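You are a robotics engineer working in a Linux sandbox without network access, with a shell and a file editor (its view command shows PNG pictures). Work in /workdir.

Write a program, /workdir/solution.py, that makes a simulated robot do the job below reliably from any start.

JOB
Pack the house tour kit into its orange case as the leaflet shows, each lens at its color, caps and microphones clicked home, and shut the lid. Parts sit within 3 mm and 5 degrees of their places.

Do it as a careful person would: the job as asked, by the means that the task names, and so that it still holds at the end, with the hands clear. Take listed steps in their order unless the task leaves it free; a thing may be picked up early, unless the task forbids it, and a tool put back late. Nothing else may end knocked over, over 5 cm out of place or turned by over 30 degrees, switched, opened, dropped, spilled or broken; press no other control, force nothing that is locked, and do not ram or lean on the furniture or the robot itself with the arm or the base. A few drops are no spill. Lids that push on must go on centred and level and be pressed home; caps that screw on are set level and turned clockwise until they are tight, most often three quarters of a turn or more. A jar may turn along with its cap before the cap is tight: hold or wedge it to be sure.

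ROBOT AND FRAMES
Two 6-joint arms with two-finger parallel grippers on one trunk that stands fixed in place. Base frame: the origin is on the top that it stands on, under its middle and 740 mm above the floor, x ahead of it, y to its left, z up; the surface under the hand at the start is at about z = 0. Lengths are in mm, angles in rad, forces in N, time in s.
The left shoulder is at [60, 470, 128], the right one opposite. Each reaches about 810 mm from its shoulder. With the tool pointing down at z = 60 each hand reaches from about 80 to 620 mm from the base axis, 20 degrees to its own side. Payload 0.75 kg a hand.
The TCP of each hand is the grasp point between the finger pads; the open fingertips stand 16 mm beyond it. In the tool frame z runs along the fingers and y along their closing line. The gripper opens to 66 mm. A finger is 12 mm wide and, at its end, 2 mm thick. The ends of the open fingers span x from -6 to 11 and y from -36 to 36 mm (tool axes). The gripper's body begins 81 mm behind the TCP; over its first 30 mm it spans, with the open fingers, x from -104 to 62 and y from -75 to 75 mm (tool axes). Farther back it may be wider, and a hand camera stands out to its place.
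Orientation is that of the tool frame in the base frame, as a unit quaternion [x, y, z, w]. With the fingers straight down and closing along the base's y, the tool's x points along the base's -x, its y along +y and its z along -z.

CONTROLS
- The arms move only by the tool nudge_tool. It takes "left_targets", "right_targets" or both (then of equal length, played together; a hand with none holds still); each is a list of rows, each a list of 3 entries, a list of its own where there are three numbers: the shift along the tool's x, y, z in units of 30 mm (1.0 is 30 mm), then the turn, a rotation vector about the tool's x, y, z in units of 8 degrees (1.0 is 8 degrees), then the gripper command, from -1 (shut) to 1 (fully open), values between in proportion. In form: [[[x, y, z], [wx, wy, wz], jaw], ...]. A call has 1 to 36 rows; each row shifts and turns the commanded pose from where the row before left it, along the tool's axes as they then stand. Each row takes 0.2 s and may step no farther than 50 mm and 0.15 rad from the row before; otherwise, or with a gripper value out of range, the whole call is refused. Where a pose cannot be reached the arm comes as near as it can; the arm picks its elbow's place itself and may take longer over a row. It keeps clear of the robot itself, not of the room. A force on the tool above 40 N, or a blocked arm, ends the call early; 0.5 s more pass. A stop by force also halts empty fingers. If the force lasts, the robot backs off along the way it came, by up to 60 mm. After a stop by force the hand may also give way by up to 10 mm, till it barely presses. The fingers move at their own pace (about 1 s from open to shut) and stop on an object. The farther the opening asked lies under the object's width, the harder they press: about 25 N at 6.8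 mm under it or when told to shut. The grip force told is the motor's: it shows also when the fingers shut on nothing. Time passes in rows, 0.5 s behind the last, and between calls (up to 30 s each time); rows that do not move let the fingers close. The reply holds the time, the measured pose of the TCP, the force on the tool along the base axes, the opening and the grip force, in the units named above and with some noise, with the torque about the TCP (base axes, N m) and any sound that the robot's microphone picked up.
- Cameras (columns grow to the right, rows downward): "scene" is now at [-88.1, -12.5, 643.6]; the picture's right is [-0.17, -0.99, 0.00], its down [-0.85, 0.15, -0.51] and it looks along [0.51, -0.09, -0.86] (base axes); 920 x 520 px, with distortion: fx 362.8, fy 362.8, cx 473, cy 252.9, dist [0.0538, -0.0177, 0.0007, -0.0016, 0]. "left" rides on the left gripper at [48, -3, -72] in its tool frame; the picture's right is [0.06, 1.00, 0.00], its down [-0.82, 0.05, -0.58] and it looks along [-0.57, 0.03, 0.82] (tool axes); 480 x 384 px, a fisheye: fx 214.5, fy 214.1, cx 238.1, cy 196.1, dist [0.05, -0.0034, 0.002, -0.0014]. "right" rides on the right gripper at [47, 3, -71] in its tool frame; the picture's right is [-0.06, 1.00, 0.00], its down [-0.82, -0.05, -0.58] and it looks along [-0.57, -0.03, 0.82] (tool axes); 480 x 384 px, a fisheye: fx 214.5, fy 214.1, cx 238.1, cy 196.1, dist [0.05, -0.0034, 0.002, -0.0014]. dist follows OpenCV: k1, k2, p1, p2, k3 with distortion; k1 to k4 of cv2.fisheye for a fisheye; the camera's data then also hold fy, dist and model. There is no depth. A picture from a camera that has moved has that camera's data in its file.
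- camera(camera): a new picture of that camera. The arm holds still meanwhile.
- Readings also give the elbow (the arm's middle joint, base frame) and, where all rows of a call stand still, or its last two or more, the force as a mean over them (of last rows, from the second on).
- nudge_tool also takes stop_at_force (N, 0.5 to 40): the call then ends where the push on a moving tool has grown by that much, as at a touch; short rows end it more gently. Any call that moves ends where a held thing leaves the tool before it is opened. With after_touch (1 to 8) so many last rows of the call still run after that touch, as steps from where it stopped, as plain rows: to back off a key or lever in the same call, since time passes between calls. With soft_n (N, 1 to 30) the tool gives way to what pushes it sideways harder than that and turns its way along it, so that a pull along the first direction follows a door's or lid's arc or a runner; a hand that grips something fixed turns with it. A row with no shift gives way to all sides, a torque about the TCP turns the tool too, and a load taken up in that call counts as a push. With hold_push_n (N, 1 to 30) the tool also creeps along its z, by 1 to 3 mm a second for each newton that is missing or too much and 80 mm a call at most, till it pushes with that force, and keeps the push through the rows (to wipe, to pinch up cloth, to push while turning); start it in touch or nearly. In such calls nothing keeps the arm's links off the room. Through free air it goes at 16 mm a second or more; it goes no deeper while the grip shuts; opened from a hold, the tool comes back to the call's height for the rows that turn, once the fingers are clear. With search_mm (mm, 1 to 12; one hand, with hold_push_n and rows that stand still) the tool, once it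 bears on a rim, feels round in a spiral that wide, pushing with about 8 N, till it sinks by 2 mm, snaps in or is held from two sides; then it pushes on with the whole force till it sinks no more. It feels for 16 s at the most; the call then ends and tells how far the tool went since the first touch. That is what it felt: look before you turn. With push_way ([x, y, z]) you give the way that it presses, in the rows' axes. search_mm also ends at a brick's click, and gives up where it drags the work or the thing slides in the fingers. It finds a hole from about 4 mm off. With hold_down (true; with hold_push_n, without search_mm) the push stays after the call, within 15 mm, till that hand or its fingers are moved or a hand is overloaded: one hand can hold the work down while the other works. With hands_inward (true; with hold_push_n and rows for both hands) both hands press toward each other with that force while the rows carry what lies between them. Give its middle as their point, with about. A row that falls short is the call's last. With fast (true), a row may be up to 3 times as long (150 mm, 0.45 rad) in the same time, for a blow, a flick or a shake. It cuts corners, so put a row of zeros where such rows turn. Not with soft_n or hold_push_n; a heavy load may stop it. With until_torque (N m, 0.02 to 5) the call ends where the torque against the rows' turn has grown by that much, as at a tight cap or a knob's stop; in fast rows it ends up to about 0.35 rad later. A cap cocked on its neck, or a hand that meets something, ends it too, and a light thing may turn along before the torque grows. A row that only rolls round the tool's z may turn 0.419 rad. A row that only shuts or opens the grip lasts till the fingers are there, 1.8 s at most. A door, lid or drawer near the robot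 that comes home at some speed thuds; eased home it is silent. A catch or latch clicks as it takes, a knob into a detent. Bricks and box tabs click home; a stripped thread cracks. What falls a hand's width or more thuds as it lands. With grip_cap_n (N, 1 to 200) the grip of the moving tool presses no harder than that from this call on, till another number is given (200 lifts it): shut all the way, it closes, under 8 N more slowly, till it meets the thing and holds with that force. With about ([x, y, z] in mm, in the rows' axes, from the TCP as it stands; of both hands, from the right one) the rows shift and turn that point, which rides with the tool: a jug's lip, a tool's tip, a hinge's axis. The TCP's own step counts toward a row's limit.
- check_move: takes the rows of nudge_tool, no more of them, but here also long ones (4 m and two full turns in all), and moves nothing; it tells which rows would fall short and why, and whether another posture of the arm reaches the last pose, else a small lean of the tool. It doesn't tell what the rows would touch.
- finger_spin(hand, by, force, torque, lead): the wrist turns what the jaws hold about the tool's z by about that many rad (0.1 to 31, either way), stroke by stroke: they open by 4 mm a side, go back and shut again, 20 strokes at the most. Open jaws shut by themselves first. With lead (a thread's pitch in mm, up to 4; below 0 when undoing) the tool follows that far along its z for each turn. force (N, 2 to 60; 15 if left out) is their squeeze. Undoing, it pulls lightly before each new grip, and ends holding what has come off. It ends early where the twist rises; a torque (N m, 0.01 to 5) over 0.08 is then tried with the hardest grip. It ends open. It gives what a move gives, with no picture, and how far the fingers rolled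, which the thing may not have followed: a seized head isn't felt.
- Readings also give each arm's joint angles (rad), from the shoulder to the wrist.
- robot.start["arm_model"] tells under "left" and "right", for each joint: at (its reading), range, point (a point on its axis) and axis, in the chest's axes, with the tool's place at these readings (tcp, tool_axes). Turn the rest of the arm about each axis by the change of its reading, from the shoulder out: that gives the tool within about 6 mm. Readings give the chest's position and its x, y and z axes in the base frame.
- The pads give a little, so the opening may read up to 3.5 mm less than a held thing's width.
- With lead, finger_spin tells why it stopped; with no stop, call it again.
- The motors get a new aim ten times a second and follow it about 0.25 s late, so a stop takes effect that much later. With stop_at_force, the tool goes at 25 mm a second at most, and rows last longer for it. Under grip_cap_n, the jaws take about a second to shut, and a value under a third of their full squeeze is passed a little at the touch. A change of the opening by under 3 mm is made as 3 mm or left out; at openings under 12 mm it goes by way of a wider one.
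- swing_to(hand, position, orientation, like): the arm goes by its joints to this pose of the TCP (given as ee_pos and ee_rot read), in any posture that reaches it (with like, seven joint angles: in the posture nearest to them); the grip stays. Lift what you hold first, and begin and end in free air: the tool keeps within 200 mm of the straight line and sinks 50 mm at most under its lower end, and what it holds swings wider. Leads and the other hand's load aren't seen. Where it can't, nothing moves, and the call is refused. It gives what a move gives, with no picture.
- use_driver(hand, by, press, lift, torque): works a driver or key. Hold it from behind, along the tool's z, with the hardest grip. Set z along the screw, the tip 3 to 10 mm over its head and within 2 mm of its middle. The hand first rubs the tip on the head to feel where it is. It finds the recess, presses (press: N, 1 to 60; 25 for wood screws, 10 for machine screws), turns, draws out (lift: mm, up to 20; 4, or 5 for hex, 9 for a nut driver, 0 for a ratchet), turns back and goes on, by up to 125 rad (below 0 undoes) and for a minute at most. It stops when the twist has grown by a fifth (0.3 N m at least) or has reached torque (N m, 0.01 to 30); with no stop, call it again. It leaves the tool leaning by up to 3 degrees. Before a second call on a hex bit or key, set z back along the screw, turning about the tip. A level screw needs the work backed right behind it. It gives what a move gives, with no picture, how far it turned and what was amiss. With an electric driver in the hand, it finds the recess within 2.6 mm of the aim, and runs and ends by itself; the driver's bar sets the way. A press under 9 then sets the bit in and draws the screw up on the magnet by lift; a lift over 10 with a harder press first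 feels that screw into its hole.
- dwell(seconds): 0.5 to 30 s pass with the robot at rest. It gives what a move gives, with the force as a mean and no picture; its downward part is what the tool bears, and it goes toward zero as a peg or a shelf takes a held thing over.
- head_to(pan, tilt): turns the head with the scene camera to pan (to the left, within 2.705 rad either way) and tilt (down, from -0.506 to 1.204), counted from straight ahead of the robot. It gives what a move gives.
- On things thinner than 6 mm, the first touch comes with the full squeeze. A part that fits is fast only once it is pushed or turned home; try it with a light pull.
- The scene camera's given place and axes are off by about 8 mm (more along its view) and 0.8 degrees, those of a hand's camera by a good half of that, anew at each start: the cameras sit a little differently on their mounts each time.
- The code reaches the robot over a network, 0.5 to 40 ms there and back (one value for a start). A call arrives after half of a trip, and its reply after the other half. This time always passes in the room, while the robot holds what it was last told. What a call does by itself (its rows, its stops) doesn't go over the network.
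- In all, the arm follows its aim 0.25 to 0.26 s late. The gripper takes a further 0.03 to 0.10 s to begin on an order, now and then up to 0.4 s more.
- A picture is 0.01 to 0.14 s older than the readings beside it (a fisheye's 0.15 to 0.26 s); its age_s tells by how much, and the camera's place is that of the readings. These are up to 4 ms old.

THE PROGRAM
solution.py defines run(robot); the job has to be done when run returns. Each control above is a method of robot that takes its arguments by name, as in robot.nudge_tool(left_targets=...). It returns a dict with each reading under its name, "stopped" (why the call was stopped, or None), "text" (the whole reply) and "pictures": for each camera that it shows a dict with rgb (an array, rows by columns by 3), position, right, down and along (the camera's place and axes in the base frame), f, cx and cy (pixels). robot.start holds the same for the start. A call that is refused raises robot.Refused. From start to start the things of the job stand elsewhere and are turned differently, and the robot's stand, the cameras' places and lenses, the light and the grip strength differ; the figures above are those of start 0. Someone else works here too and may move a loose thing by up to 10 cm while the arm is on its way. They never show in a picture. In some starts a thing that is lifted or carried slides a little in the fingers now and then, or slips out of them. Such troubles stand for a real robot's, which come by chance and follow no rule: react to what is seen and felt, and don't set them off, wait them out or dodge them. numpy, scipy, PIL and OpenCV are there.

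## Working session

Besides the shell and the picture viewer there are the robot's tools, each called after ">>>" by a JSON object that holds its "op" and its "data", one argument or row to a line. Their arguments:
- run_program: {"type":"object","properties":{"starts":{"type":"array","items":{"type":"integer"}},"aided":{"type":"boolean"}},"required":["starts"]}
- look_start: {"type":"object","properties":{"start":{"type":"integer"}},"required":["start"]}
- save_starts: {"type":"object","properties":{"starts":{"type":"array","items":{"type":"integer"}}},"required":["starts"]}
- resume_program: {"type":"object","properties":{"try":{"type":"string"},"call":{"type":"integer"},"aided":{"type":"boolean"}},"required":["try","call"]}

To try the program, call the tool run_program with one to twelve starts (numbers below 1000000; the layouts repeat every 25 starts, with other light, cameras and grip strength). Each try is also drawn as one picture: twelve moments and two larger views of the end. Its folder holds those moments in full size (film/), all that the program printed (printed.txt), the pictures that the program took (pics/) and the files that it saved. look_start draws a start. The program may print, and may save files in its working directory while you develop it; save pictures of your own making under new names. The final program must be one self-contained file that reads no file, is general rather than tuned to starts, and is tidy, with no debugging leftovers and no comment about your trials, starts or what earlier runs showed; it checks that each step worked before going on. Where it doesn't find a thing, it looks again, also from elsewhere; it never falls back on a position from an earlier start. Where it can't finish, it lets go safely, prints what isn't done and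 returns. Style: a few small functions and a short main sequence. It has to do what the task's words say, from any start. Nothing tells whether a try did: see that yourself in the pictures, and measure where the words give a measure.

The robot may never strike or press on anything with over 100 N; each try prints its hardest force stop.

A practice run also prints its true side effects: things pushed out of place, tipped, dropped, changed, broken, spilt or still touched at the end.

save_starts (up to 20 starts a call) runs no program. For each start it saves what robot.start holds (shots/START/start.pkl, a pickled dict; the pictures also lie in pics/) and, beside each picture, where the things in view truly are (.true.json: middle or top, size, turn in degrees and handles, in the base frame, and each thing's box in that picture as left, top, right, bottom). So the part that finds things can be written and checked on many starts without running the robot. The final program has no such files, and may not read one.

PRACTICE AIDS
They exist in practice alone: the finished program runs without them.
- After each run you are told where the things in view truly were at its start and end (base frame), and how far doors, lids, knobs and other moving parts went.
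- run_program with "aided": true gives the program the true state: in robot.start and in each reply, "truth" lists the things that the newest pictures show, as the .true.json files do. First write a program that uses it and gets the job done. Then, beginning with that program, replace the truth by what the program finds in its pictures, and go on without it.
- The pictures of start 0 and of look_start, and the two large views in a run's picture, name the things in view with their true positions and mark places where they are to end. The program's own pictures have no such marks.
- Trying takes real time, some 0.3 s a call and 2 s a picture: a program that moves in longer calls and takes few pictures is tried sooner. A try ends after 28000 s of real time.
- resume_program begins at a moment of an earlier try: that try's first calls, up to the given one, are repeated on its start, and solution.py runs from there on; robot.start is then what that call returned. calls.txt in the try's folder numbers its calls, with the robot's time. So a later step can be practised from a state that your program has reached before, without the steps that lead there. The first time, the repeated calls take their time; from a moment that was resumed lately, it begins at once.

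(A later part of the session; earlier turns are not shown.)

```bash
cd /workdir; cat src/00*.py src/10*.py src/20*.py src/30*.py
```

```text
"""Pack the house tour kit into its case as the leaflet shows, and shut the lid.

Lengths are in mm, angles in rad; a pose is a 4 x 4 matrix, in the base frame unless its name or
its comment says otherwise. The main sequence is at the end of the file.
"""
import collections
import itertools

import cv2
import numpy as np
from scipy.spatial.transform import Rotation

X, Y, Z = 0, 1, 2
DEG = np.pi / 180


class Setback(Exception):
    """A step did not work out; it may be tried again."""


# ---------------------------------------------------------------- poses and fitting

def turn(axis, angle):
    """The pose (or stack of poses) that turns by angle about a coordinate axis."""
    pose = np.broadcast_to(np.eye(4), np.shape(angle) + (4, 4)).copy()
    i, j = (axis + 1) % 3, (axis + 2) % 3
    pose[..., i, i] = pose[..., j, j] = np.cos(angle)
    pose[..., j, i] = np.sin(angle)
    pose[..., i, j] = -pose[..., j, i]
    return pose


def shift(x=0.0, y=0.0, z=0.0):
    """The pose (or stack of poses) that shifts by x, y, z."""
    pose = np.broadcast_to(np.eye(4), np.broadcast(x, y, z).shape + (4, 4)).copy()
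    pose[..., X, 3], pose[..., Y, 3], pose[..., Z, 3] = x, y, z
    return pose


def twist(six):
    """The pose (or stack of poses) of a shift and a rotation vector."""
    six = np.asarray(six, float)
    pose = shift(six[..., 0], six[..., 1], six[..., 2])
    pose[..., :3, :3] = Rotation.from_rotvec(six[..., 3:]).as_matrix()
    return pose


def untwist(pose):
    return np.concatenate([pose[..., :3, 3], Rotation.from_matrix(pose[..., :3, :3]).as_rotvec()], -1)


def inverse(pose):
    return np.linalg.inv(pose)


def rotate(pose, vectors):
    return vectors @ np.swapaxes(pose[..., :3, :3], -1, -2)


def apply(pose, points):
    return rotate(pose, points) + pose[..., None, :3, 3]


def origin(pose):
    return pose[..., :3, 3]


def length(vectors):
    return np.linalg.norm(vectors, axis=-1)


def unit(vectors):
    return vectors / (length(vectors)[..., None] + 1e-9)


def dot(a, b):
    return (a * b).sum(-1)


def grid(*axes):
    """All combinations of the values of the axes, one in each row."""
    return np.stack(np.meshgrid(*axes, indexing="ij"), -1).reshape(-1, len(axes)).astype(float)


def solve(misfit, spread, guess=None, outlier=2.0, rounds=4):
    """Robust least squares for values that are expected within spread of zero."""
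    spread = np.asarray(spread, float)
    scaled = np.zeros(len(spread)) if guess is None else guess / np.maximum(spread, 1e-9)
    steps = np.eye(len(spread))
    for _ in range(rounds):
        now = misfit(scaled * spread)
        slope = np.stack([(misfit((scaled + 1e-3 * step) * spread) - now) / 1e-3 for step in steps], 1)
        weighted = slope.T / (1 + (now / outlier) ** 2)
        scaled = scaled - np.linalg.solve(weighted @ slope + steps, weighted @ now + scaled)
    return scaled * spread
# ---------------------------------------------------------------- shapes

def rectangle(width, depth, x=0.0, y=0.0):
    return np.array([(-1, -1), (1, -1), (1, 1), (-1, 1)]) * (width / 2, depth / 2) + (x, y)


def circle(diameter, x=0.0, y=0.0):
    angles = np.arange(0, 360, 9 if diameter > 15 else 30) * DEG
    return np.c_[np.cos(angles), np.sin(angles)] * diameter / 2 + (x, y)


def at_height(outline, z):
    return np.c_[outline, np.full(len(outline), z)]


def edge_samples(start, end, one_side, other_side, fillet=0.0, spacing=2.5):
    """Points along an edge; each with the edge's direction, its faces' normals and its fillet."""
    count = max(1, int(length(end - start) / spacing))
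    points = start + np.outer((np.arange(count) + 0.7) / (count + 0.4), end - start)
    rest = np.r_[unit(end - start), one_side, other_side, fillet]
    return np.c_[points, np.tile(rest, (count, 1))]


class Prism:
    """A convex outline, drawn out from z = low to z = high of a frame, with rounded edges."""

    def __init__(self, outline, low, high, colour, fillet=0.0, frame=np.eye(4)):
        self.colour = colour
        along = unit(np.roll(outline, -1, 0) - outline)
        out = np.c_[along[:, Y], -along[:, X]]
        before = np.roll(out, 1, 0)
        core = outline - fillet * (out + before) / (1 + dot(out, before))[:, None]
        self.corners = apply(frame, np.vstack([at_height(outline, low), at_height(outline, high)]))
        self.normals = rotate(frame, np.vstack([at_height(out, 0), (0, 0, -1), (0, 0, 1)]))
        self.reach = (self.corners @ self.normals.T).max(0)
        foot, top = (apply(frame, at_height(core, z)) for z in (low + fillet, high - fillet))
        sides, down, up = self.normals[:-2], self.normals[-2], self.normals[-1]
        edges = []
        for i in range(len(outline)):
            edges.append(edge_samples(top[i - 1], top[i], sides[i - 1], up, fillet))
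            if high > low:
                edges.append(edge_samples(foot[i - 1], foot[i], sides[i - 1], down, fillet))
                edges.append(edge_samples(foot[i], top[i], sides[i - 1], sides[i], fillet))
        self.edges = np.vstack(edges)
        self.flat, self.round = high == low, len(outline) > 8
        near, far = np.r_[outline.min(0), low], np.r_[outline.max(0), high]
        self.middle, self.half = frame @ shift(*(near + far) / 2), (far - near) / 2
        self.radius = self.half[X] if self.round else 0.0

    def entry(self, points, eye, margin):
        """Where the sight from the eye (0) to each point (1) enters the prism, grown by margin; else inf."""
        rate = self.normals @ (points - eye).T + 1e-9
        crossing = (self.reach + margin - self.normals @ eye)[:, None] / rate
        enter = np.where(rate < 0, crossing, 0).max(0)
        return np.where(enter < np.where(rate > 0, crossing, np.inf).min(0), enter, np.inf)


def balls_in(low, high, radius):
    """Balls (x, y, z, radius) that fill a box."""
    axes = [np.linspace(a + radius, b - radius, 1 + int(np.ceil((b - a - 2 * radius) / (1.4 * radius))))
            for a, b in zip(low, high)]
    return grid(*axes, [radius])


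def mark(outline, z, colour, frame=np.eye(4)):
    """A flat patch on a face that looks along the frame's z."""
    patch = Prism(outline, z, z, colour, frame=frame)
    patch.edges[:, 6:9] = patch.edges[:, 9:12]
    return patch


class Shape:
    """Prisms and the flat marks on them."""

    def __init__(self, *prisms):
        self.prisms = prisms
        self.solids = [prism for prism in prisms if not prism.flat]
        self.edges = np.vstack([prism.edges for prism in prisms])
        corners = np.vstack([prism.corners for prism in prisms])
        self.corners, self.low, self.high = corners, corners.min(0), corners.max(0)

    def hides(self, points, eye, margin):
        return np.any([np.zeros(len(points))] + [solid.entry(points, eye, margin) < 1 for solid in self.solids], 0)

    def first_met(self, points, eye):
        """Which prism the sight from the eye through each of the points meets first; -1 for none."""
        entries = np.array([prism.entry(points, eye, 0.02 * i * prism.flat) for i, prism in enumerate(self.prisms)])
        return np.where(np.isfinite(entries).any(0), entries.argmin(0), -1)

    def outline(self, eye):
        """Points on the edges that show from the eye, and the edges' directions there."""
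        core, along, one, other, fillet = np.split(self.edges, [3, 6, 9, 12], 1)
        sight = unit(eye - core)
        facing = np.c_[dot(one, sight), dot(other, sight)]
        contour = (facing.min(1) < 0) & (facing.max(1) > 0)
        crease = (facing.min(1) > 0.15) & (abs(dot(one, other) - 0.25) < 0.5)
        marked = (facing.min(1) > 0.25) & (dot(one, other) > 0.999)
        grazing = unit(np.cross(along, sight))
        grazing *= np.sign(dot(grazing, one + other))[:, None]
        points = core + fillet * np.where(contour[:, None], grazing, unit(one + other))
        shown = np.flatnonzero(contour | crease | marked)
        shown = shown[~self.hides(points[shown], eye, -0.6)]
        return points[shown], along[shown]


class Body:
    """A shape at a pose."""

    def __init__(self, name, shape, pose=None):
        self.name, self.shape, self.pose = name, shape, pose

    def hides(self, points, eye, margin=1.5):
        local = apply(inverse(self.pose), np.vstack([points, eye]))
        return self.shape.hides(local[:-1], local[-1], margin)
# ---------------------------------------------------------------- the kit, as the leaflet shows it
# The case's frame: origin under its middle, x to the right, y toward the hinge.

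PINCH = np.array([3.5, 0.0, 15.0])      # middle of the fingertips' line of contact, tool frame
FOAM = 36.0
HINGE = shift(0, 93, FOAM)
LID_OPEN = 105 * DEG
FACING_FRONT = turn(X, 90 * DEG)        # its z looks along -y
LENS_HOLES = (-105, -50, 5)

POCKETS = [
    *(circle(35, x, -48) for x in LENS_HOLES),
    rectangle(73, 39, 85, -48), rectangle(67, 23, 22, 8), rectangle(35, 14, -105, 4), rectangle(35, 14, -55, 4),
    np.array([(-116.5, 37.5), (-33, 37.5), (-33, 41.2), (-3.3, 41.2),
              (-3.3, 62.8), (-33, 62.8), (-33, 66.5), (-116.5, 66.5)]),
    np.array([(65.5, 38.5), (98.3, 38.5), (98.3, 29.2), (122.2, 29.2),
              (122.2, 38.5), (124.5, 38.5), (124.5, 65.5), (65.5, 65.5)])]
LABELS = [*(rectangle(40, 9, x, -75) for x in LENS_HOLES), rectangle(40, 9, 85, -76),
          rectangle(40, 9, 22, -12), rectangle(50, 9, -80, -12), rectangle(50, 9, 95, 74.5),
          rectangle(50, 9, -75, 75)]
FOAM_TOP = Shape(*(mark(outline, FOAM, None) for outline in [rectangle(279.6, 179.6), *POCKETS, *LABELS]))
CASE = Shape(Prism(rectangle(286, 186), 0, FOAM, "orange"), mark(rectangle(280, 180), FOAM, "grey"))
LID = Shape(Prism(rectangle(286, 186, 0, -93), 25, 28, "orange"),
            *(Prism(rectangle(3, 186, x, -93), 0, 25, "orange") for x in (-141.5, 141.5)),
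            *(Prism(rectangle(280, 3, 0, y), 0, 25, "orange") for y in (-1.5, -184.5)),
            Prism(rectangle(50, 15, 0, -193), 18, 22, "dark"))
LEANING = turn(X, 63 * DEG)
LEAFLET = Shape(Prism(rectangle(420, 297, 0, 148.5), -5, 0, "white", frame=LEANING))
LEAFLET_FOOT = Shape(Prism(rectangle(420, 100, 0, 50), -1, 0, "white", frame=LEANING),
                     *(mark(rectangle(76, 46, x, 48), 0, "orange", LEANING) for x in (-136, 0, 136)))
WALL = Shape(Prism(rectangle(2000, 100, 0, 50), 0, 900, None))


def lid_pose(case_pose, angle):
    return case_pose @ HINGE @ turn(X, -np.asarray(angle))


OPEN_CASE = Shape(*CASE.prisms, *(Prism(rectangle(*2 * plate.half[:2]), -plate.half[Z], plate.half[Z], plate.colour,
                                        frame=lid_pose(np.eye(4), LID_OPEN) @ plate.middle) for plate in LID.solids))


class Kind:
    """A sort of part. Its frame has its origin under its first prism and, when packed, the case's axes.

    It looks the same after each of its spins, and can lie on the table in each of its rests,
    of which one is the usual one.
    A grip is a pose of the tool in its frame; the fingertips go bite deep beside it.
    """

    def __init__(self, name, prisms, spins=1, bite=10.0, usual=0):
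        self.name, self.shape, block = name, Shape(*prisms), prisms[0]
        self.size, self.middle, self.round = 2 * block.half, origin(block.middle), block.round
        self.usual = usual
        self.centre = (self.shape.low + self.shape.high) / 2
        self.spins = turn(Z, np.arange(spins) * 360 / spins * DEG)
        self.rests = [shift(z=-apply(face, self.shape.corners)[:, Z].min()) @ face for face in
                      [*turn(X, np.array([0, -90, 180, 90]) * DEG), *turn(Y, np.array([90, -90]) * DEG)]]
        self.rests = np.array(self.rests[:3 if self.round else 6]) @ shift(*-self.middle * (1, 1, 0))
        self.rests[:, :2, 3] -= apply(self.rests, self.middle[None])[:, 0, :2]
        grips = []
        for axis, hand in ((X, turn(Z, 90 * DEG)), (Y, np.eye(4)), (Z, turn(X, 90 * DEG))):
            if self.size[axis] < 60 and not (self.round and axis == Y):
                sideways = [other for other in (X, Y, Z) if other != axis and (other == Z or not self.round)]
                pinches = [np.zeros(3), *(sign * (block.half - bite) * np.eye(3)[other]
                                          for other in sideways for sign in (1, -1))]
                for pinch, flip, pitch in itertools.product(pinches, (0, 180), range(0, 360, 15)):
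                    pose = shift(*self.middle + pinch) @ hand @ turn(Y, pitch * DEG) @ turn(Z, flip * DEG)
                    grips.append((pose @ shift(*-PINCH), self.size[axis], length(pinch[:2]),
                                  ((block.half + pinch * np.sign(pose[:3, Z])) / (abs(pose[:3, Z]) + 1e-6)).min()))
        self.grips, self.widths, levers, bites = (np.array(each) for each in zip(*grips))
        self.awkwardness = self.widths / 40 + levers / 10 + np.maximum(9 - bites, 0) / 2

    def stands_round(self, pose):
        return self.round and abs(pose[Z, Z]) > 0.9


def lens(colour, height):
    return Kind(colour + " lens", [
        Prism(circle(34), 0, height, "dark", 1.2), Prism(circle(34.1), height / 3, height * 2 / 3, colour),
        mark(circle(29.2), height, colour), mark(circle(21.2), height, "dark")], 24)


ALONG_X = turn(Z, 90 * DEG) @ FACING_FRONT
BLUE_LENS, GREEN_LENS, RED_LENS = lens("blue", 34), lens("green", 30), lens("red", 42)
CAP = Kind("cap", [Prism(circle(38.8), 0, 12, "dark", 1.2)], 24, bite=8.0)
BATTERY = Kind("battery", [Prism(rectangle(34, 13), 0, 40, "yellow", 1.4)], 2)
LIGHT = Kind("light", [Prism(rectangle(66, 22), 0, 42, "dark", 1.0),
                       mark(rectangle(60, 36.5, 0, 21), 11, "white", FACING_FRONT)])
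CAMERA = Kind("camera", [Prism(rectangle(58, 26), 0, 42, "teal", 1.0), mark(circle(8, -17, 0), 42, "red"),
                         Prism(circle(22, 15, 26), 13, 22, "dark", frame=FACING_FRONT)])
TRIPOD = Kind("tripod", [Prism(rectangle(81.6, 27.6), 0, 27.8, "dark", 1.5),
                         Prism(circle(11.5, 0, 14), 41, 49, "dark", frame=ALONG_X),
                         Prism(circle(20, 0, 14), 49, 65, "grey", 0.5, frame=ALONG_X)], bite=9.0)
CHARGER = Kind("charger", [Prism(rectangle(72, 38), 0, 26, "white", 0.3),
                           *(mark(rectangle(25, 15, x), 26, "dark") for x in (-18.5, 18.5))], 2, bite=7.0)
MIC = Kind("microphone", [Prism(rectangle(23.8, 13.8), 0, 27.8, "dark", 1.4),
                          mark(circle(4, 0, 22.5), 7, "cyan", FACING_FRONT)], bite=8.0, usual=1)

# A part's foot goes in at the height rim of the case's frame, and sinks by depth.
Place = collections.namedtuple("Place", "kind x y rim depth clicks")
PLACES = [
    Place(TRIPOD, -74.75, 52, FOAM, 16, False), Place(CAMERA, 95, 52, FOAM, 26, False),
    Place(LIGHT, 22, 8, FOAM, 26, False), *(Place(BATTERY, x, 4, FOAM, 25, False) for x in (-105, -55)),
    *(Place(kind, x, -48, FOAM, kind.size[Z] - 16, False)
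      for kind, x in zip((BLUE_LENS, GREEN_LENS, RED_LENS), LENS_HOLES)),
    *(Place(CAP, x, -48, 52, 8, True) for x in LENS_HOLES),
    Place(CHARGER, 85, -48, FOAM, 16, False), *(Place(MIC, x, -48, 46, 14, True) for x in (66.5, 103.5))]


def seat_of(place, lift=0.0):
    """The pose of a packed part in the case's frame, lifted from there."""
    return shift(place.x, place.y, place.rim - place.depth + lift)


class Part(Body):
    """A part that has been seen: how well its colours matched, and the place that it is packed in."""

    def __init__(self, kind, quality, pose):
        super().__init__(kind.name, kind.shape, pose)
        self.kind, self.quality, self.place = kind, quality, None
        self.checked = False            # whether it was seen from close by, and which way it faces

    @property
    def centre(self):
        return apply(self.pose, self.kind.centre[None])[0]

    def overlaps(self, other):
        """Whether the two take up the same spot of the table."""
        outlines = [cv2.convexHull(np.float32(apply(part.pose, part.shape.corners)[:, :2])) for part in (self, other)]
        return cv2.intersectConvexConvex(*outlines)[0] > 0.2 * min(map(cv2.contourArea, outlines))cat: 'src/00*.py': No such file or directory
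```

```bash
cd /workdir; cat src/40*.py src/45*.py
```

```text
# ---------------------------------------------------------------- pictures

class Picture:
    """A camera's picture with the camera's pose; blind marks the pixels that tell nothing."""

    def __init__(self, shot, pose=None):
        self.rgb = np.asarray(shot["rgb"], np.float32)
        self.focus = np.array([shot["f"], shot["fy"]])
        self.centre = np.array([shot["cx"], shot["cy"]])
        self.dist = np.asarray(shot["dist"], float)
        self.fisheye = shot["model"] == "fisheye"
        self.pose = pose
        if pose is None:
            self.pose = shift(*shot["position"])
            axes = np.c_[shot["right"], shot["down"], shot["along"]]
            self.pose[:3, :3] = Rotation.from_matrix(axes).as_matrix()
        self.smooth = cv2.GaussianBlur(self.rgb, (0, 0), 0.7)
        self.blind = np.zeros(self.rgb.shape[:2], np.uint8)
        self.blind[:3] = self.blind[-3:] = self.blind[:, :3] = self.blind[:, -3:] = 1
        if self.fisheye:
            rows, columns = np.indices(self.blind.shape)
            self.blind[np.hypot(columns - columns.mean(), rows - rows.mean()) > 235] = 1

    @property
    def eye(self):
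        return origin(self.pose)

    def project(self, points):
        x, y, z = np.moveaxis((points - self.eye) @ self.pose[:3, :3], -1, 0)
        k = self.dist
        if self.fisheye:
            radius = np.hypot(x, y) + 1e-9
            angle = np.arctan2(radius, z)
            scale = angle * np.polyval([k[3], k[2], k[1], k[0], 1], np.minimum(angle, 1.5) ** 2) / radius
            return np.stack([x * scale, y * scale], -1) * self.focus + self.centre
        x, y = x / np.maximum(z, 1), y / np.maximum(z, 1)
        square = np.minimum(x * x + y * y, 4)
        scale = np.polyval([k[4], k[1], k[0], 1], square) + 2 * (k[2] * y + k[3] * x)
        return np.stack([x * scale + k[3] * square, y * scale + k[2] * square], -1) * self.focus + self.centre

    def far_points(self, pixels):
        """Points on the pixels' lines of sight: where these meet the table, or 2 m off."""
        undistort = cv2.fisheye.undistortPoints if self.fisheye else cv2.undistortPoints
        scaled = (np.reshape(pixels, (-1, 1, 2)) - self.centre) / self.focus
        sight = unit(rotate(self.pose, at_height(undistort(scaled, np.eye(3), self.dist)[:, 0], 1)))
        return self.eye + sight * self.eye[Z] / np.maximum(-sight[:, Z:], self.eye[Z] / 2000)

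    def covered(self, bodies, margin):
        """The pixels that are blind or that show one of the bodies, grown by margin."""
        height, width = self.blind.shape
        points = self.far_points(grid(np.arange(1, height, 3), np.arange(1, width, 3))[:, ::-1])
        hidden = np.any([np.zeros(len(points))] + [body.hides(points, self.eye, margin) for body in bodies], 0)
        hidden = hidden.reshape((height + 1) // 3, -1).astype(np.uint8)
        return cv2.resize(hidden, (width, height), interpolation=cv2.INTER_NEAREST) | self.blind

    def lookup(self, image, pixels):
        column, row = np.moveaxis(np.rint(pixels).astype(int), -1, 0)
        return image[row.clip(0, image.shape[0] - 1), column.clip(0, image.shape[1] - 1)]

    def sees(self, points):
        return self.lookup(self.blind, self.project(points)) == 0

    def across(self, points, along):
        """The pixels of edge points and the picture's direction across the edge at each."""
        pixels = self.project(points)
        return pixels, unit(self.project(points + 0.2 * along) - pixels)[..., ::-1] * (1, -1)

    def contrast(self, points, along, masked=True):
        """How plainly the picture shows edges at the points: a mean along the last axis."""
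        soft = cv2.GaussianBlur(np.log(self.rgb + 10), (0, 0), 1.5)
        counted = 1 - self.blind[..., None] * masked
        soft_x, soft_y = cv2.Sobel(soft, -1, 1, 0) * counted, cv2.Sobel(soft, -1, 0, 1) * counted
        pixels, normal = self.across(points, along)
        slope = self.lookup(soft_x, pixels) * normal[..., :1] + self.lookup(soft_y, pixels) * normal[..., 1:]
        return np.sqrt(np.minimum(length(slope), 1.0)).mean(-1)

    def nearest_edges(self, points, along, reach):
        """The picture's edges within reach (pixels) of edge points: pixels, normals, strengths."""
        pixels, normal = self.across(points, along)
        offsets = np.arange(-reach - 1, reach + 1.01, 0.5)
        profile = 0
        for aside in (-1, 0, 1):
            line = (pixels + aside * normal[:, ::-1] * (1, -1))[:, None] + offsets[:, None] * normal[:, None]
            profile += cv2.remap(self.smooth, line.astype(np.float32), None, cv2.INTER_CUBIC) / 3
        slope = length(profile[:, 2:] - profile[:, :-2])
        before, here, after = slope[:, :-2], slope[:, 1:-1], slope[:, 2:]
        offsets = offsets[2:-2]
        merit = ((here >= before) & (here >= after)) * np.sqrt(here) * np.exp(-0.5 * (offsets / reach) ** 2)
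        best = np.arange(len(pixels)), merit.argmax(1)
        between = (before - after)[best] / np.minimum((before - 2 * here + after)[best], -1e-6) / 4
        found = pixels + (offsets[best[1]] + between.clip(-0.25, 0.25))[:, None] * normal
        return found, normal, here[best] * (merit[best] > 0)


def visible_outline(picture, shape, pose, blockers):
    """The edge points of a shape at a pose, and their directions, that the picture can show."""
    points, along = shape.outline(origin(inverse(pose) @ picture.pose))
    points, along = apply(pose, points), rotate(pose, along)
    shown = picture.sees(points)
    for blocker in blockers:
        shown[shown] = ~blocker.hides(points[shown], picture.eye)
    return points[shown], along[shown]


def search_edges(picture, shape, pose, pivot, twists, blockers=()):
    """Among the twists of the pose about pivot, the pose whose edges show best."""
    points, along = visible_outline(picture, shape, pose, blockers)
    if len(points) < 12:
        return pose
    every = slice(None, None, 1 + len(points) // 160)
    moves = pivot @ twist(twists) @ inverse(pivot)
    return moves[picture.contrast(apply(moves, points[every]), rotate(moves, along[every])).argmax()] @ pose


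def fit_edges(picture, shape, expected, pivot, spread, blockers=(), guess=None, reaches=(6, 4, 3, 2, 2)):
    """Fit a shape's pose to the picture's edges; spread tells how far it may twist about pivot.

    Gives the pose and the share of its visible edges that the picture bears out.
    """
    back = inverse(pivot)
    pose = expected if guess is None else guess
    six = untwist(back @ pose @ inverse(expected) @ pivot)
    for reach in reaches:
        points, along = visible_outline(picture, shape, pose, blockers)
        if len(points) < 12:
            return expected, 0.0
        found, normal, strength = picture.nearest_edges(points, along, reach)
        local = apply(back @ expected @ inverse(pose), points)
        weight = np.minimum(strength / 8, 1) * min(1, (60 / len(points)) ** 0.5)

        def gaps(six):
            return dot(picture.project(apply(pivot @ twist(six), local)) - found, normal)

        six = solve(lambda six: gaps(six) * weight * 6 / reach, spread, six, 1.5 * weight + 1e-6, 3)
        pose = pivot @ twist(six) @ back @ expected
    return pose, np.mean((abs(gaps(six)) < 0.8) & (strength > 3))
# ---------------------------------------------------------------- finding things by colour and shape

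# Greenness, warmth and lightness of each colour: logarithms of ratios, the last two against the table.
TINTS = {"dark": (0, -0.03, -0.6), "grey": (0, 0, -0.1), "white": (0.01, 0.09, 0.4), "yellow": (0.46, 1.37, 0),
         "teal": (0.32, -0.62, -0.25), "blue": (-0.05, -0.75, -0.2), "green": (0.58, -0.07, -0.2),
         "red": (-0.35, 0.85, -0.2), "cyan": (0.2, -0.6, 1.0), "orange": (-0.08, 1.3, 0)}
Match = collections.namedtuple("Match", "quality pose")


def weighed(tints):
    """Tints scaled so that equal differences tell about equally much."""
    scaled = np.asarray(tints, np.float32) * np.float32((1, 0.5, 0.13))
    return scaled / np.sqrt(np.maximum(length(scaled[..., :2]) / 0.22, 1))[..., None]


def correlate(image, template):
    return cv2.matchTemplate(image.astype(np.float32), template.astype(np.float32), cv2.TM_CCORR)


class Colours:
    """How each pixel of a picture differs from the green table round it; known bodies are left out."""

    def __init__(self, picture, known=(), margin=3):
        self.picture = picture
        logs = np.log(picture.smooth + 8)
        red, green, blue = np.moveaxis(logs, -1, 0)
        tints = np.dstack([green - (red + blue) / 2, red - blue, logs.mean(2)])
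        soft = cv2.GaussianBlur(tints, (0, 0), 1.5)
        table = (abs(soft[..., 0] - 0.2) < 0.1) & (abs(soft[..., 1]) < 0.35) & (picture.blind == 0)
        share = (table + np.float32(1e-4))[..., None]
        usual = (tints * share ** 2).sum((0, 1)) / (share ** 2).sum()
        local = cv2.blur(np.where(table[..., None], tints, usual) * share, (61, 61)) / cv2.blur(share, (61, 61))[..., None]
        self.table = weighed((usual[0], 0, 0))
        self.excess = weighed(tints - np.dstack([0 * red, 0 * red + usual[1], local[..., 2]]))
        self.excess -= weighed(local * (1, 1, 0) - usual * (0, 1, 0))
        self.open = (picture.covered(known, margin) == 0).astype(np.float32)

    def sample(self, points):
        """The excess over the table at a grid of points, and whether the picture is open there."""
        pixels = self.picture.project(points).astype(np.float32)
        return cv2.remap(self.excess, pixels, None, cv2.INTER_LINEAR), cv2.remap(self.open, pixels, None, cv2.INTER_LINEAR)

    def bare(self, points):
        """How much a grid of points looks like the bare table, and how much like something else."""
        excess, open_ = self.sample(points)
        other = (length(excess) / 0.09 - 0.6).clip(0, 1)
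        return (1 - other) * open_, other * open_

    def screen(self, shape, poses, cell, border):
        """A grid of points, cell apart and square to the sight, over the shape at all of the poses."""
        corners = apply(poses, shape.corners).reshape(-1, 3) - self.picture.eye
        sight = corners.mean(0)
        aside = unit(np.cross(sight, (1e-6, 0, 1)))
        axes = np.array([unit(np.cross(sight, aside)), aside]) * cell
        spread = abs(corners / (corners @ unit(sight)).clip(1)[:, None] @ axes.T).max(0) * length(sight) / cell ** 2
        half = (spread + 1).astype(int).clip(0, 120) + border
        return self.picture.eye + sight + (np.moveaxis(np.indices(2 * half + 1), 0, -1) - half) @ axes

    def paint(self, shape, pose, screen):
        """The excess that the shape at a pose would give on a screen, and where it covers that."""
        eye = self.picture.eye
        local = apply(inverse(pose), np.vstack([screen.reshape(-1, 3), eye]))
        met = shape.first_met(local[:-1], local[-1]).reshape(screen.shape[:2])
        palette = np.array([*(weighed(TINTS[prism.colour]) - self.table for prism in shape.prisms), (0, 0, 0)])
        pixel = length(screen.mean((0, 1)) - eye) / self.picture.focus[0] / length(screen[0, 1] - screen[0, 0])
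        return cv2.GaussianBlur(palette[met], (0, 0), np.hypot(1.1 * pixel, 0.4)), np.uint8(met >= 0)

    def match(self, shape, poses, reach, cell):
        """For each of the poses, the best match of the shape within reach (mm) of it, sideways.

        The quality is 1 where all of the shape shows in its colours with the table all round it.
        """
        rim, extra = 1 + int(np.cbrt((shape.high - shape.low).prod()) / 5 / cell), int(reach / cell)
        screen = self.screen(shape, poses, cell, rim + extra)
        excess, open_ = self.sample(screen)
        excess *= open_[..., None]
        sights = screen - self.picture.eye
        sight, (rows, columns) = sights.mean((0, 1)), np.array(open_.shape) - 2 * extra
        matches = []
        for pose in poses:
            template, covered = self.paint(shape, pose, screen[extra:, extra:][:rows, :columns])
            window = cv2.dilate(covered, cv2.getStructuringElement(cv2.MORPH_ELLIPSE, (2 * rim + 1,) * 2))
            quality = 2 * correlate(excess, template) / (
                correlate(dot(excess, excess), window) + correlate(0.25 + 0.75 * open_, dot(template, template)) + 1e-6)
            row, column = np.unravel_index(quality.argmax(), quality.shape)
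            toward = sights[row + rows // 2, column + columns // 2]
            matches.append(Match(quality.max(), shift(*(toward * sight[Z] / min(toward[Z], -1) - sight)[:2]) @ pose))
        return sorted(matches, key=lambda match: -match.quality)

    def favours(self, shape, pose, other):
        """Near 1 if the shape plainly has the pose rather than the other, -1 if the reverse, 0 if that is hidden."""
        screen = self.screen(shape, np.array([pose, other]), 0.7, 2)
        excess, open_ = self.sample(screen)
        one, two = (self.paint(shape, each, screen)[0] for each in (pose, other))
        contrast = (one - two) * open_[..., None]
        return 2 * dot(contrast, excess - (one + two) / 2).sum() / (dot(contrast, contrast).sum() + 1)

    def refine(self, shape, pose, reach, cell, turning=7.5):
        """The best match near a pose, within reach (mm) and turning (degrees) of it."""
        for step, near in ((turning / 1.5, reach), (turning / 4, 3 * cell)):
            pivot = shift(*apply(pose, shape.corners).mean(0))
            poses = pivot @ turn(Z, np.array([-1, 0, 1] if turning else [0]) * step * DEG) @ inverse(pivot) @ pose
            quality, pose = self.match(shape, poses, near, cell)[0]
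        return Match(quality, pose)

    def blobs(self):
        """Spots on the table where something shows that is not known."""
        xs, ys = np.arange(-160, 760, 4), np.arange(-660, 661, 4)
        points = grid(xs, ys, [12]).reshape(len(xs), len(ys), 3)
        table, other = self.bare(points)
        something = cv2.GaussianBlur(other, (0, 0), 2.0)
        something *= cv2.blur(table, (41, 41)) > cv2.blur(other, (41, 41))
        something *= length(points - self.picture.eye) < 2.2 * self.picture.eye[Z]
        spots = []
        while something.max() > 0.4 and len(spots) < 50:
            row, column = np.unravel_index(something.argmax(), something.shape)
            spots.append(points[row, column])
            cv2.circle(something, (int(column), int(row)), 9, 0, -1)
        return spots


def best_of(matches):
    return max(matches, key=lambda match: match.quality)


def poses_at(kind, rests, spot):
    """The poses, 15 degrees apart, that a part can have at a spot when it lies in one of the rests."""
    yaws = [np.arange(0, 360 / (len(kind.spins) if abs(rest[Z, Z]) > 0.9 else 1), 15) * DEG for rest in rests]
    return np.vstack([shift(*spot[:2]) @ turn(Z, turns) @ rest for rest, turns in zip(rests, yaws)])


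def find_case(picture):
    """The open case's pose according to a picture of the whole table, and how well it is borne out."""
    colours = Colours(picture, FIXED)
    pose = best_of(colours.match(OPEN_CASE, shift(*spot) @ turn(Z, np.arange(0, 360, 15) * DEG), 120, 12)[0]
                   for spot in grid((200, 400), (-220, 0, 220))).pose
    pose = colours.refine(OPEN_CASE, pose, 40, 4, turning=15).pose
    steps = np.arange(-12, 13, 2)
    pose = search_edges(picture, FOAM_TOP, pose, pose, grid(steps, steps, [0], [0], [0], np.arange(-5, 6) * DEG))
    return fit_edges(picture, FOAM_TOP, pose, pose, (10, 10, 0, 0, 0, 0.05),
                     [Body("lid", LID, lid_pose(pose, LID_OPEN))], reaches=(3, 2, 2))


def find_leaflet(picture, known):
    """The pose of the leaflet, which stands across the table, and how well it is borne out."""
    colours = Colours(picture, known, 8)
    pose = best_of(colours.match(LEAFLET_FOOT, shift(*spot) @ turn(Z, np.arange(-102, -77, 4) * DEG), 64, 6)[0]
                   for spot in grid((350, 450, 550), np.arange(-400, 401, 100))).pose
    pose = colours.refine(LEAFLET_FOOT, pose, 30, 3, turning=3).pose
    return fit_edges(picture, LEAFLET, pose, pose, (10, 10, 0, 0, 0, 0.03), known, reaches=(4, 3, 2))


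def find_wall(picture, known, nearest):
    """The pose of the wall along the table's far edge, which is no nearer than so many mm."""
    colours = Colours(picture, known, 15)
    distance, yaw = grid(nearest + np.arange(0, 350, 4), np.arange(-102, -77) * DEG).T
    poses = shift(distance) @ turn(Z, yaw)
    before, behind = (colours.bare(apply(poses, grid(np.arange(-600, 601, 15), [y], [0]))) for y in (-7, 7))
    return poses[(before[0] * behind[1]).sum(1).argmax()]


def find_parts(colours, kinds, any_rest):
    """The parts of these kinds that lie on the table in a picture, the surest first."""
    candidates = []
    for spot in colours.blobs():
        matches = [(colours.match(kind.shape, poses_at(kind, kind.rests if kind in any_rest else kind.rests[[kind.usual]],
                                                       spot), 30, 2.5)[0], kind) for kind in kinds]
        candidates += [Part(kind, *colours.refine(kind.shape, match.pose, 9, 1.5, 7.5 * (not kind.stands_round(match.pose))))
                       for match, kind in sorted(matches, key=lambda pair: -pair[0].quality)[:2] if match.quality > 0.5]
    found = []
    for part in sorted(candidates, key=lambda part: -part.quality):
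        if part.quality > 0.6 and not any(part.overlaps(other) for other in found):
            found.append(part)
    return found
```

```bash
cd /workdir; cat src/50*.py src/55*.py
```

```text
# ---------------------------------------------------------------- the arms

JOINT_LOW = np.array([-0.85, -1.7, 0.12, -2.9, 0.35, -2.95])
JOINT_HIGH = np.array([1.29, 1.17, 3.02, 2.9, 2.12, 2.95])
PARKED = np.array([-0.1, -0.45, 1.75, 0.0, 1.8, 0.0])
FRICTION_LAG = np.array([3, 14, 5, 3, 2, 3]) * 1e-3
USUAL_SAG = np.array([0, -8, -14, 0, 2, 0]) * 1e-3
DOWN = turn(Y, 180 * DEG)               # fingers down, the hand's camera toward -x
OPEN = 66.0
FINGER_EDGES = np.array([[(8.6, 0.5, 16.6), (-1.2, -0.1, 15.1)],        # y counts from the pad
                         [(-1.2, -0.1, 15.1), (-25.3, 6.73, -50.0)],
                         [(8.6, 0.5, 16.6), (18.03, 22.06, -32.0)]])
FINGER_HULL = np.array([(8.6, 0.5, 16.6), (-1.2, -0.1, 15.1), (-40, 11, -90), (-30, 80, -80),
                        (22, 31, -52), (22, 70, -60)])


def arm_frames(sign, joints):
    """Frames at the shoulder, the elbow and the TCP; sign is 1 for the right arm, else -1."""
    waist, shoulder, elbow, roll, pitch, spin = np.moveaxis(joints, -1, 0)
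    upper = shift(60, -470 * sign, 127.8) @ turn(Z, sign * waist) @ turn(Y, shoulder)
    fore = upper @ shift(59.6, 0, 300) @ turn(Y, elbow)
    wrist = fore @ shift(z=300) @ turn(Z, sign * roll) @ turn(Y, pitch) @ turn(Z, sign * spin)
    return upper, fore, wrist @ shift(z=199.7)


def arm_joints(sign, tool):
    """The joint angles that put the TCP at a pose (or a stack of poses); NaN out of reach."""
    x, y, z = np.moveaxis(origin(tool) - 199.7 * tool[..., :3, Z] - (60, -470 * sign, 127.8), -1, 0)
    upper, kink, radius = np.hypot(59.6, 300), np.arctan2(59.6, 300), np.hypot(x, y)
    cosine = (radius ** 2 + z ** 2 - upper ** 2 - 300 ** 2) / (2 * upper * 300)
    bend = np.arccos(np.where(abs(cosine) <= 1, cosine, np.nan))
    shoulder = np.arctan2(radius, z) - np.arctan2(300 * np.sin(bend), upper + 300 * np.cos(bend)) - kink
    waist, elbow = np.arctan2(y, x), bend + kink
    hand = turn(Y, -shoulder - elbow) @ turn(Z, -waist) @ tool
    return np.stack([sign * waist, shoulder, elbow, sign * np.arctan2(hand[..., Y, Z], hand[..., X, Z]),
                     np.arccos(hand[..., Z, Z].clip(-1, 1)),
                     sign * np.arctan2(hand[..., Z, Y], -hand[..., Z, X])], -1)


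def finger_points(points, opening):
    """Points given for one finger, from its pad, on both fingers in the tool frame."""
    one = points + (0, opening / 2, 0)
    return np.stack([one, one * (1, -1, 1)])


class Arm:
    """One arm, moved by its joints. Its joint angles are the readings plus calibrated offsets."""

    def __init__(self, robot, side):
        self.robot, self.side, self.sign = robot, side, 1 if side == "right" else -1
        self.offsets = np.zeros(6)
        self.mount = (shift(47, 2.8 * self.sign, -71.3) @ turn(Z, 3.45 * DEG * self.sign)
                      @ turn(Y, -35 * DEG) @ turn(Z, 90 * DEG))
        self.read(robot.start)
        self.aim = self.readings.copy()                     # where the motors are told to go
        self.sag = USUAL_SAG.copy()                         # aim minus reading, apart from friction
        self.unloaded = self.force                          # the force that is read in free air
        self.jaw = OPEN
        self.heard = ""
        self.held = None                                    # the part in the hand
        self.hold = self.grasp = None                       # its pose in the tool frame: seen, and as gripped

    def read(self, reply):
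        """Take in a reply; the TCP's reading is the finer one and trims those of the joints."""
        angles, place = np.delete(reply[self.side + "_joint angles"], 2), reply[self.side + "_ee_pos"]
        trim = solve(lambda trim: (origin(arm_frames(self.sign, angles + trim)[2]) - place) / 0.1,
                     np.full(6, 7e-4), outlier=np.inf, rounds=1)
        self.readings = angles + trim
        self.opening = reply[self.side + "_grip_width"]
        self.force = reply[self.side + "_wrist_force"][Z]

    @property
    def joints(self):
        return self.readings + self.offsets

    @property
    def tool(self):
        return arm_frames(self.sign, self.joints)[2]

    def joints_for(self, tool):
        """Joint angles for a pose (or a stack of poses) of the TCP; NaN beyond the joints' range."""
        joints = arm_joints(self.sign, tool)
        within = ((joints - self.offsets > JOINT_LOW) & (joints - self.offsets < JOINT_HIGH)).all(-1)
        return np.where(within[..., None], joints, np.nan)

    def rows_to(self, aim, pace):
        """Rows for nudge_tool that take the aim straight through joint space, pace mm at a time."""
        for count in itertools.count(1):
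            tools = arm_frames(self.sign, np.linspace(self.aim, aim, count + 1))[2]
            steps = untwist(inverse(tools[:-1]) @ tools[1:])
            if length(steps[:, :3]).max() <= pace and length(steps[:, 3:]).max() < 0.145:
                break
        self.aim = aim
        jaw = 2 * self.jaw / OPEN - 1
        return [[(step[:3] / 30).tolist(), (step[3:] / (8 * DEG)).tolist(), jaw] for step in steps]

    def send(self, rows):
        for first in range(0, len(rows), 36):
            reply = self.robot.nudge_tool(**{self.side + "_targets": rows[first:first + 36]})
            self.read(reply)
            self.heard += reply["text"]
            if reply["stopped"]:
                self.aim = self.readings.copy()
                raise Setback(f"the {self.side} arm was stopped: {reply['stopped']}")

    def follow(self, path, pace=45.0, rest=3):
        """Go through the joint angles of the path, aiming ahead by what friction and weight hold back."""
        last, rows = self.readings, []
        for goal in np.asarray(path) - self.offsets:
            lead = self.sag + np.sign(goal - last) * (abs(goal - last) > 0.003) * FRICTION_LAG
            rows += self.rows_to(last + lead, pace) if (abs(last + lead - self.aim) > 0.008).any() else []
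            rows += self.rows_to(goal + lead, pace)
            last = goal
        self.send(rows + self.rows_to(self.aim, 1) * rest)
        self.sag += (0.45, 0.7, 0.7, 0.45, 0.7, 0.45) * (last - self.readings).clip(-0.015, 0.015)
        self.unloaded = self.force

    def reset_aim(self):
        """Tell the motors outright to go to the aim, so that it is known exactly again."""
        tool = arm_frames(self.sign, self.aim)[2]
        self.read(self.robot.swing_to(hand=self.side, position=origin(tool).tolist(),
                                      orientation=Rotation.from_matrix(tool[:3, :3]).as_quat().tolist(),
                                      like=np.insert(self.aim, 2, 0).tolist()))

    def line(self, goal):
        """Joint angles along the straight way from where the TCP is to a pose."""
        six = untwist(inverse(self.tool) @ goal)
        count = 1 + int(length(six[:3]) / 12 + length(six[3:]) / 0.1)
        path = arm_joints(self.sign, self.tool @ twist(np.linspace(six / count, six, count)))
        if np.isnan(path).any() or abs(np.diff(np.vstack([self.joints, path]), axis=0)).max() > 1:
            raise Setback(f"the {self.side} arm cannot go straight on")
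        return path

    def slide(self, goal, pace=15.0):
        self.follow(self.line(goal), pace, rest=2)

    def home_in(self, goal, point, within):
        """Come down on a pose in short strokes, until a point of the tool frame is within mm of its place."""
        stroke = arm_joints(self.sign, np.array([shift(z=15) @ goal, goal]))
        if np.isnan(stroke).any():
            raise Setback(f"the {self.side} arm cannot reach")
        for _ in range(7):
            self.follow(stroke, 8.0, rest=1)
            miss = (apply(self.tool, point[None]) - apply(goal, point[None]))[0]
            say('  home', miss)  #DBG
            if length(miss[:2]) < within and abs(miss[Z]) < 2 * within:
                break
            within *= 1.1

    def sink(self, depth, force, step=2.5):
        """Lower the hand step by step; tells whether it came to bear with the force, or snapped, on the way."""
        start, lead, self.heard = self.tool, self.aim - self.joints, ""
        for gone in np.linspace(0, depth, 1 + int(np.ceil(max(depth, 0.1) / step)))[1:]:
            joints = arm_joints(self.sign, shift(z=-gone) @ start)
            if np.isnan(joints).any():
                raise Setback(f"the {self.side} arm cannot reach")
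            self.send(self.rows_to(joints + lead, 10))
            say('  sink', round(gone, 1), origin(self.tool) - origin(start), round(self.force - self.unloaded, 1), extra(self.robot.last['text']))  #DBG
            if self.force - self.unloaded > force or self.snapped:
                return True
        return False

    @property
    def snapped(self):
        return "snap" in self.heard or "click" in self.heard

    def grip(self, opening):
        """Move the fingers; gives the opening at which they come to rest."""
        self.jaw = float(np.clip(opening, 0, OPEN))
        for _ in range(4):
            before = self.opening
            self.send(self.rows_to(self.aim, 1))
            if abs(self.opening - self.jaw) < 1.5 or abs(self.opening - before) < 0.4:
                break
        return self.opening

    def look(self):
        """A picture of the hand's camera, blind where the fingers are."""
        shot = self.robot.camera(camera=self.side)["pictures"][self.side]
        picture = Picture(shot, self.tool @ self.mount)
        picture.fingers = np.zeros_like(picture.blind)
        for hull in finger_points(FINGER_HULL, self.opening):
            lines = np.linspace(hull[:, None], hull[None], 12).reshape(-1, 3)
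            pixels = picture.project(apply(self.tool, lines)).astype(np.int32)
            cv2.fillConvexPoly(picture.fingers, cv2.convexHull(pixels), 1)
        picture.fingers[340:] = 1
        picture.blind |= cv2.dilate(picture.fingers, np.ones((7, 7), np.uint8))
        return picture
# ---------------------------------------------------------------- keeping clear

def finger_balls():
    balls = []
    for back in (1, 4, 8, 13, 19, 26, 35, 46, 60, 75):
        radius = 1.2 + 0.2 * back
        for x in np.linspace(-2.2 - 0.37 * back + radius, 9.6 + 0.2 * back - radius, 3 if back < 15 else 2):
            balls.append((x, 1.2 + 0.27 * back, 16.5 - back, radius))
    return np.array(balls)


# Balls (x, y, z, radius) round the robot's links, each in its link's frame.
FINGER = finger_balls()
UPPER_ARM, FOREARM = grid([0], [0], (190, 245, 300), [50]), grid([0], [0], np.arange(0, 251, 50), [45])
HAND = np.vstack([balls_in((-33, -79, -113), (33, 79, -79), 17), balls_in((-108, -23, -127), (-20, 23, -79), 23),
                  [(47, 0, -82, 22), (0, 0, -130, 48), (0, 0, -165, 48), (0, 0, -200, 48)]])
LEAST_GAPS = np.r_[np.full(len(UPPER_ARM) + len(FOREARM), 12),
                   (0.08 * length(np.vstack([HAND, FINGER, FINGER])[:, :3] - PINCH)).clip(1, 8)]


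def held_balls(arm):
    """Balls along the edges of the part in an arm's hand, in the tool frame."""
    points = np.vstack([solid.edges[::5, :3] for solid in arm.held.shape.solids])
    return np.c_[apply(arm.hold, points), np.ones(len(points))]


class Obstacles:
    """The solids of some bodies, and the table, as rounded boxes."""

    def __init__(self, bodies):
        solids = [(body.pose @ solid.middle, solid) for body in bodies for solid in body.shape.solids]
        self.frames = inverse(np.array([middle for middle, _ in solids]))
        self.radii = np.array([solid.radius for _, solid in solids])
        self.halves = np.array([solid.half for _, solid in solids]) - np.outer(self.radii, (1, 1, 0))

    def distances(self, points, chosen=slice(None)):
        beyond = np.maximum(abs(apply(self.frames[chosen], points)) - self.halves[chosen, None], 0)
        sideways = np.maximum(np.hypot(beyond[..., X], beyond[..., Y]) - self.radii[chosen, None], 0)
        return np.hypot(sideways, beyond[..., Z])

    def gaps(self, frames, balls):
        """How far each ball stays clear (up to 50 mm) with its frame at each of the poses."""
        middle = balls[:, :3].mean(0, keepdims=True)
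        extent = (length(balls[:, :3] - middle) + balls[:, 3]).max()
        centres = apply(frames, balls[:, :3])
        nearest = centres[..., Z].copy()
        for solid, near in enumerate(self.distances(apply(frames, middle)[:, 0]) < extent + 50):
            if near.any():
                distances = self.distances(centres[near].reshape(-1, 3), [solid])
                nearest[near] = np.minimum(nearest[near], distances.reshape(-1, len(balls)))
        return np.minimum(nearest - balls[:, 3], 50)

    def arm_gaps(self, arm, joints, opening, laden=False):
        """How far each ball of an arm, and of its load if laden, stays clear in each of the postures."""
        upper, fore, tool = arm_frames(arm.sign, joints)
        groups = [(upper, UPPER_ARM), (fore, FOREARM), (tool, HAND), (tool @ shift(y=opening / 2), FINGER),
                  (tool @ shift(y=-opening / 2), FINGER * (1, -1, 1, 1))] + ([(tool, held_balls(arm))] if laden else [])
        return np.hstack([self.gaps(*group) for group in groups])

    def room(self, arm, tools, opening):
        """For each pose of the tool, how many times over the arm keeps its least gaps; 0 out of reach."""
        joints = arm.joints_for(tools)
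        reached = ~np.isnan(joints).any(1)
        room = np.zeros(len(tools))
        if reached.any():
            gaps = self.arm_gaps(arm, joints[reached], np.broadcast_to(opening, len(tools))[reached])
            room[reached] = (gaps / LEAST_GAPS).min(1).clip(0, 3)
        return room


MAST = Body("mast", Shape(Prism(circle(92), 0, 47, None), Prism(circle(66), 47, 92, None),
                          Prism(circle(40), 0, 500, None, frame=shift(z=60) @ turn(Y, -17 * DEG))), np.eye(4))
ARM_FOOT = Shape(Prism(circle(206), 0, 18, None), Prism(circle(140), 0, 150, None),
                 Prism(rectangle(130, 100, -130), 0, 70, None))
FIXED = [MAST, *(Body("arm's foot", ARM_FOOT, shift(60, y)) for y in (-470, 470))]
PARKED_ARM = Shape(Prism(rectangle(520, 170, 100), 230, 560, None))


def waypoints(arm, joints):
    """Postures above this one, and drawn back from it, that a way round things may lead through."""
    tool = arm_frames(arm.sign, joints)[2]
    lifted = arm.joints_for(shift(z=np.array([20, 45, 80, 130, 190])) @ tool)
    drawn_back = [np.r_[joints[0], posture, joints[5]] for posture in
                  ((0.2, 1.45, 0, 1.4), (0.0, 1.3, 0, 1.75), (-0.2, 1.9, 0, 1.4), PARKED[1:5])]
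    halfway = [(joints + posture) / 2 for posture in drawn_back]
    return [joints, *lifted[~np.isnan(lifted).any(1)], *halfway, *drawn_back]


def effort(joints, others):
    """Roughly how far (mm) the hand travels between postures."""
    return length((others - joints) * (400, 400, 300, 250, 250, 200))


def find_way(arm, goal, obstacles, margin):
    """Joint angles that lead to the goal margin clear of the obstacles, less near the two ends."""
    start, laden = arm.joints, arm.held is not None
    at_ends = obstacles.arm_gaps(arm, np.array([start, goal]), arm.opening, laden)
    checked = {}

    def is_clear(one, other):
        key = one.tobytes() + other.tobytes()
        if key not in checked:
            postures = np.linspace(one, other, 2 + int(effort(one, other) / 14))
            tips = origin(arm_frames(arm.sign, np.vstack([postures, start, goal]))[2])
            away = length(tips[:-2, None] - tips[-2:])[..., None]
            needed = (0.7 * at_ends - 1 + 0.12 * away).min(1).clip(None, margin)
            checked[key] = (obstacles.arm_gaps(arm, postures, arm.opening, laden) >= needed).all()
        return checked[key]

    pairs = itertools.product(waypoints(arm, start), waypoints(arm, goal))
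    for one, other in sorted(pairs, key=lambda p: effort(start, p[0]) + effort(*p) + effort(p[1], goal)):
        if is_clear(start, one) and is_clear(other, goal) and is_clear(one, other):
            return [posture for posture in (one, other) if posture is not start and posture is not goal] + [goal]
    raise Setback(f"no free way for the {arm.side} arm")


def leaning_hands(leans):
    """Orientations of the tool: every spin about its own axis, at these leans to every side."""
    lean, side, spin = grid(np.array(leans) * DEG, np.arange(0, 360, 30) * DEG, np.arange(0, 360, 30) * DEG).T
    distinct = (lean > 0) | (side == 0)
    return (turn(Z, side) @ turn(Y, lean) @ turn(Z, spin) @ DOWN)[distinct]


def lean_of(tool):
    return np.arccos(-tool[..., Z, Z].clip(-1, 1))
```

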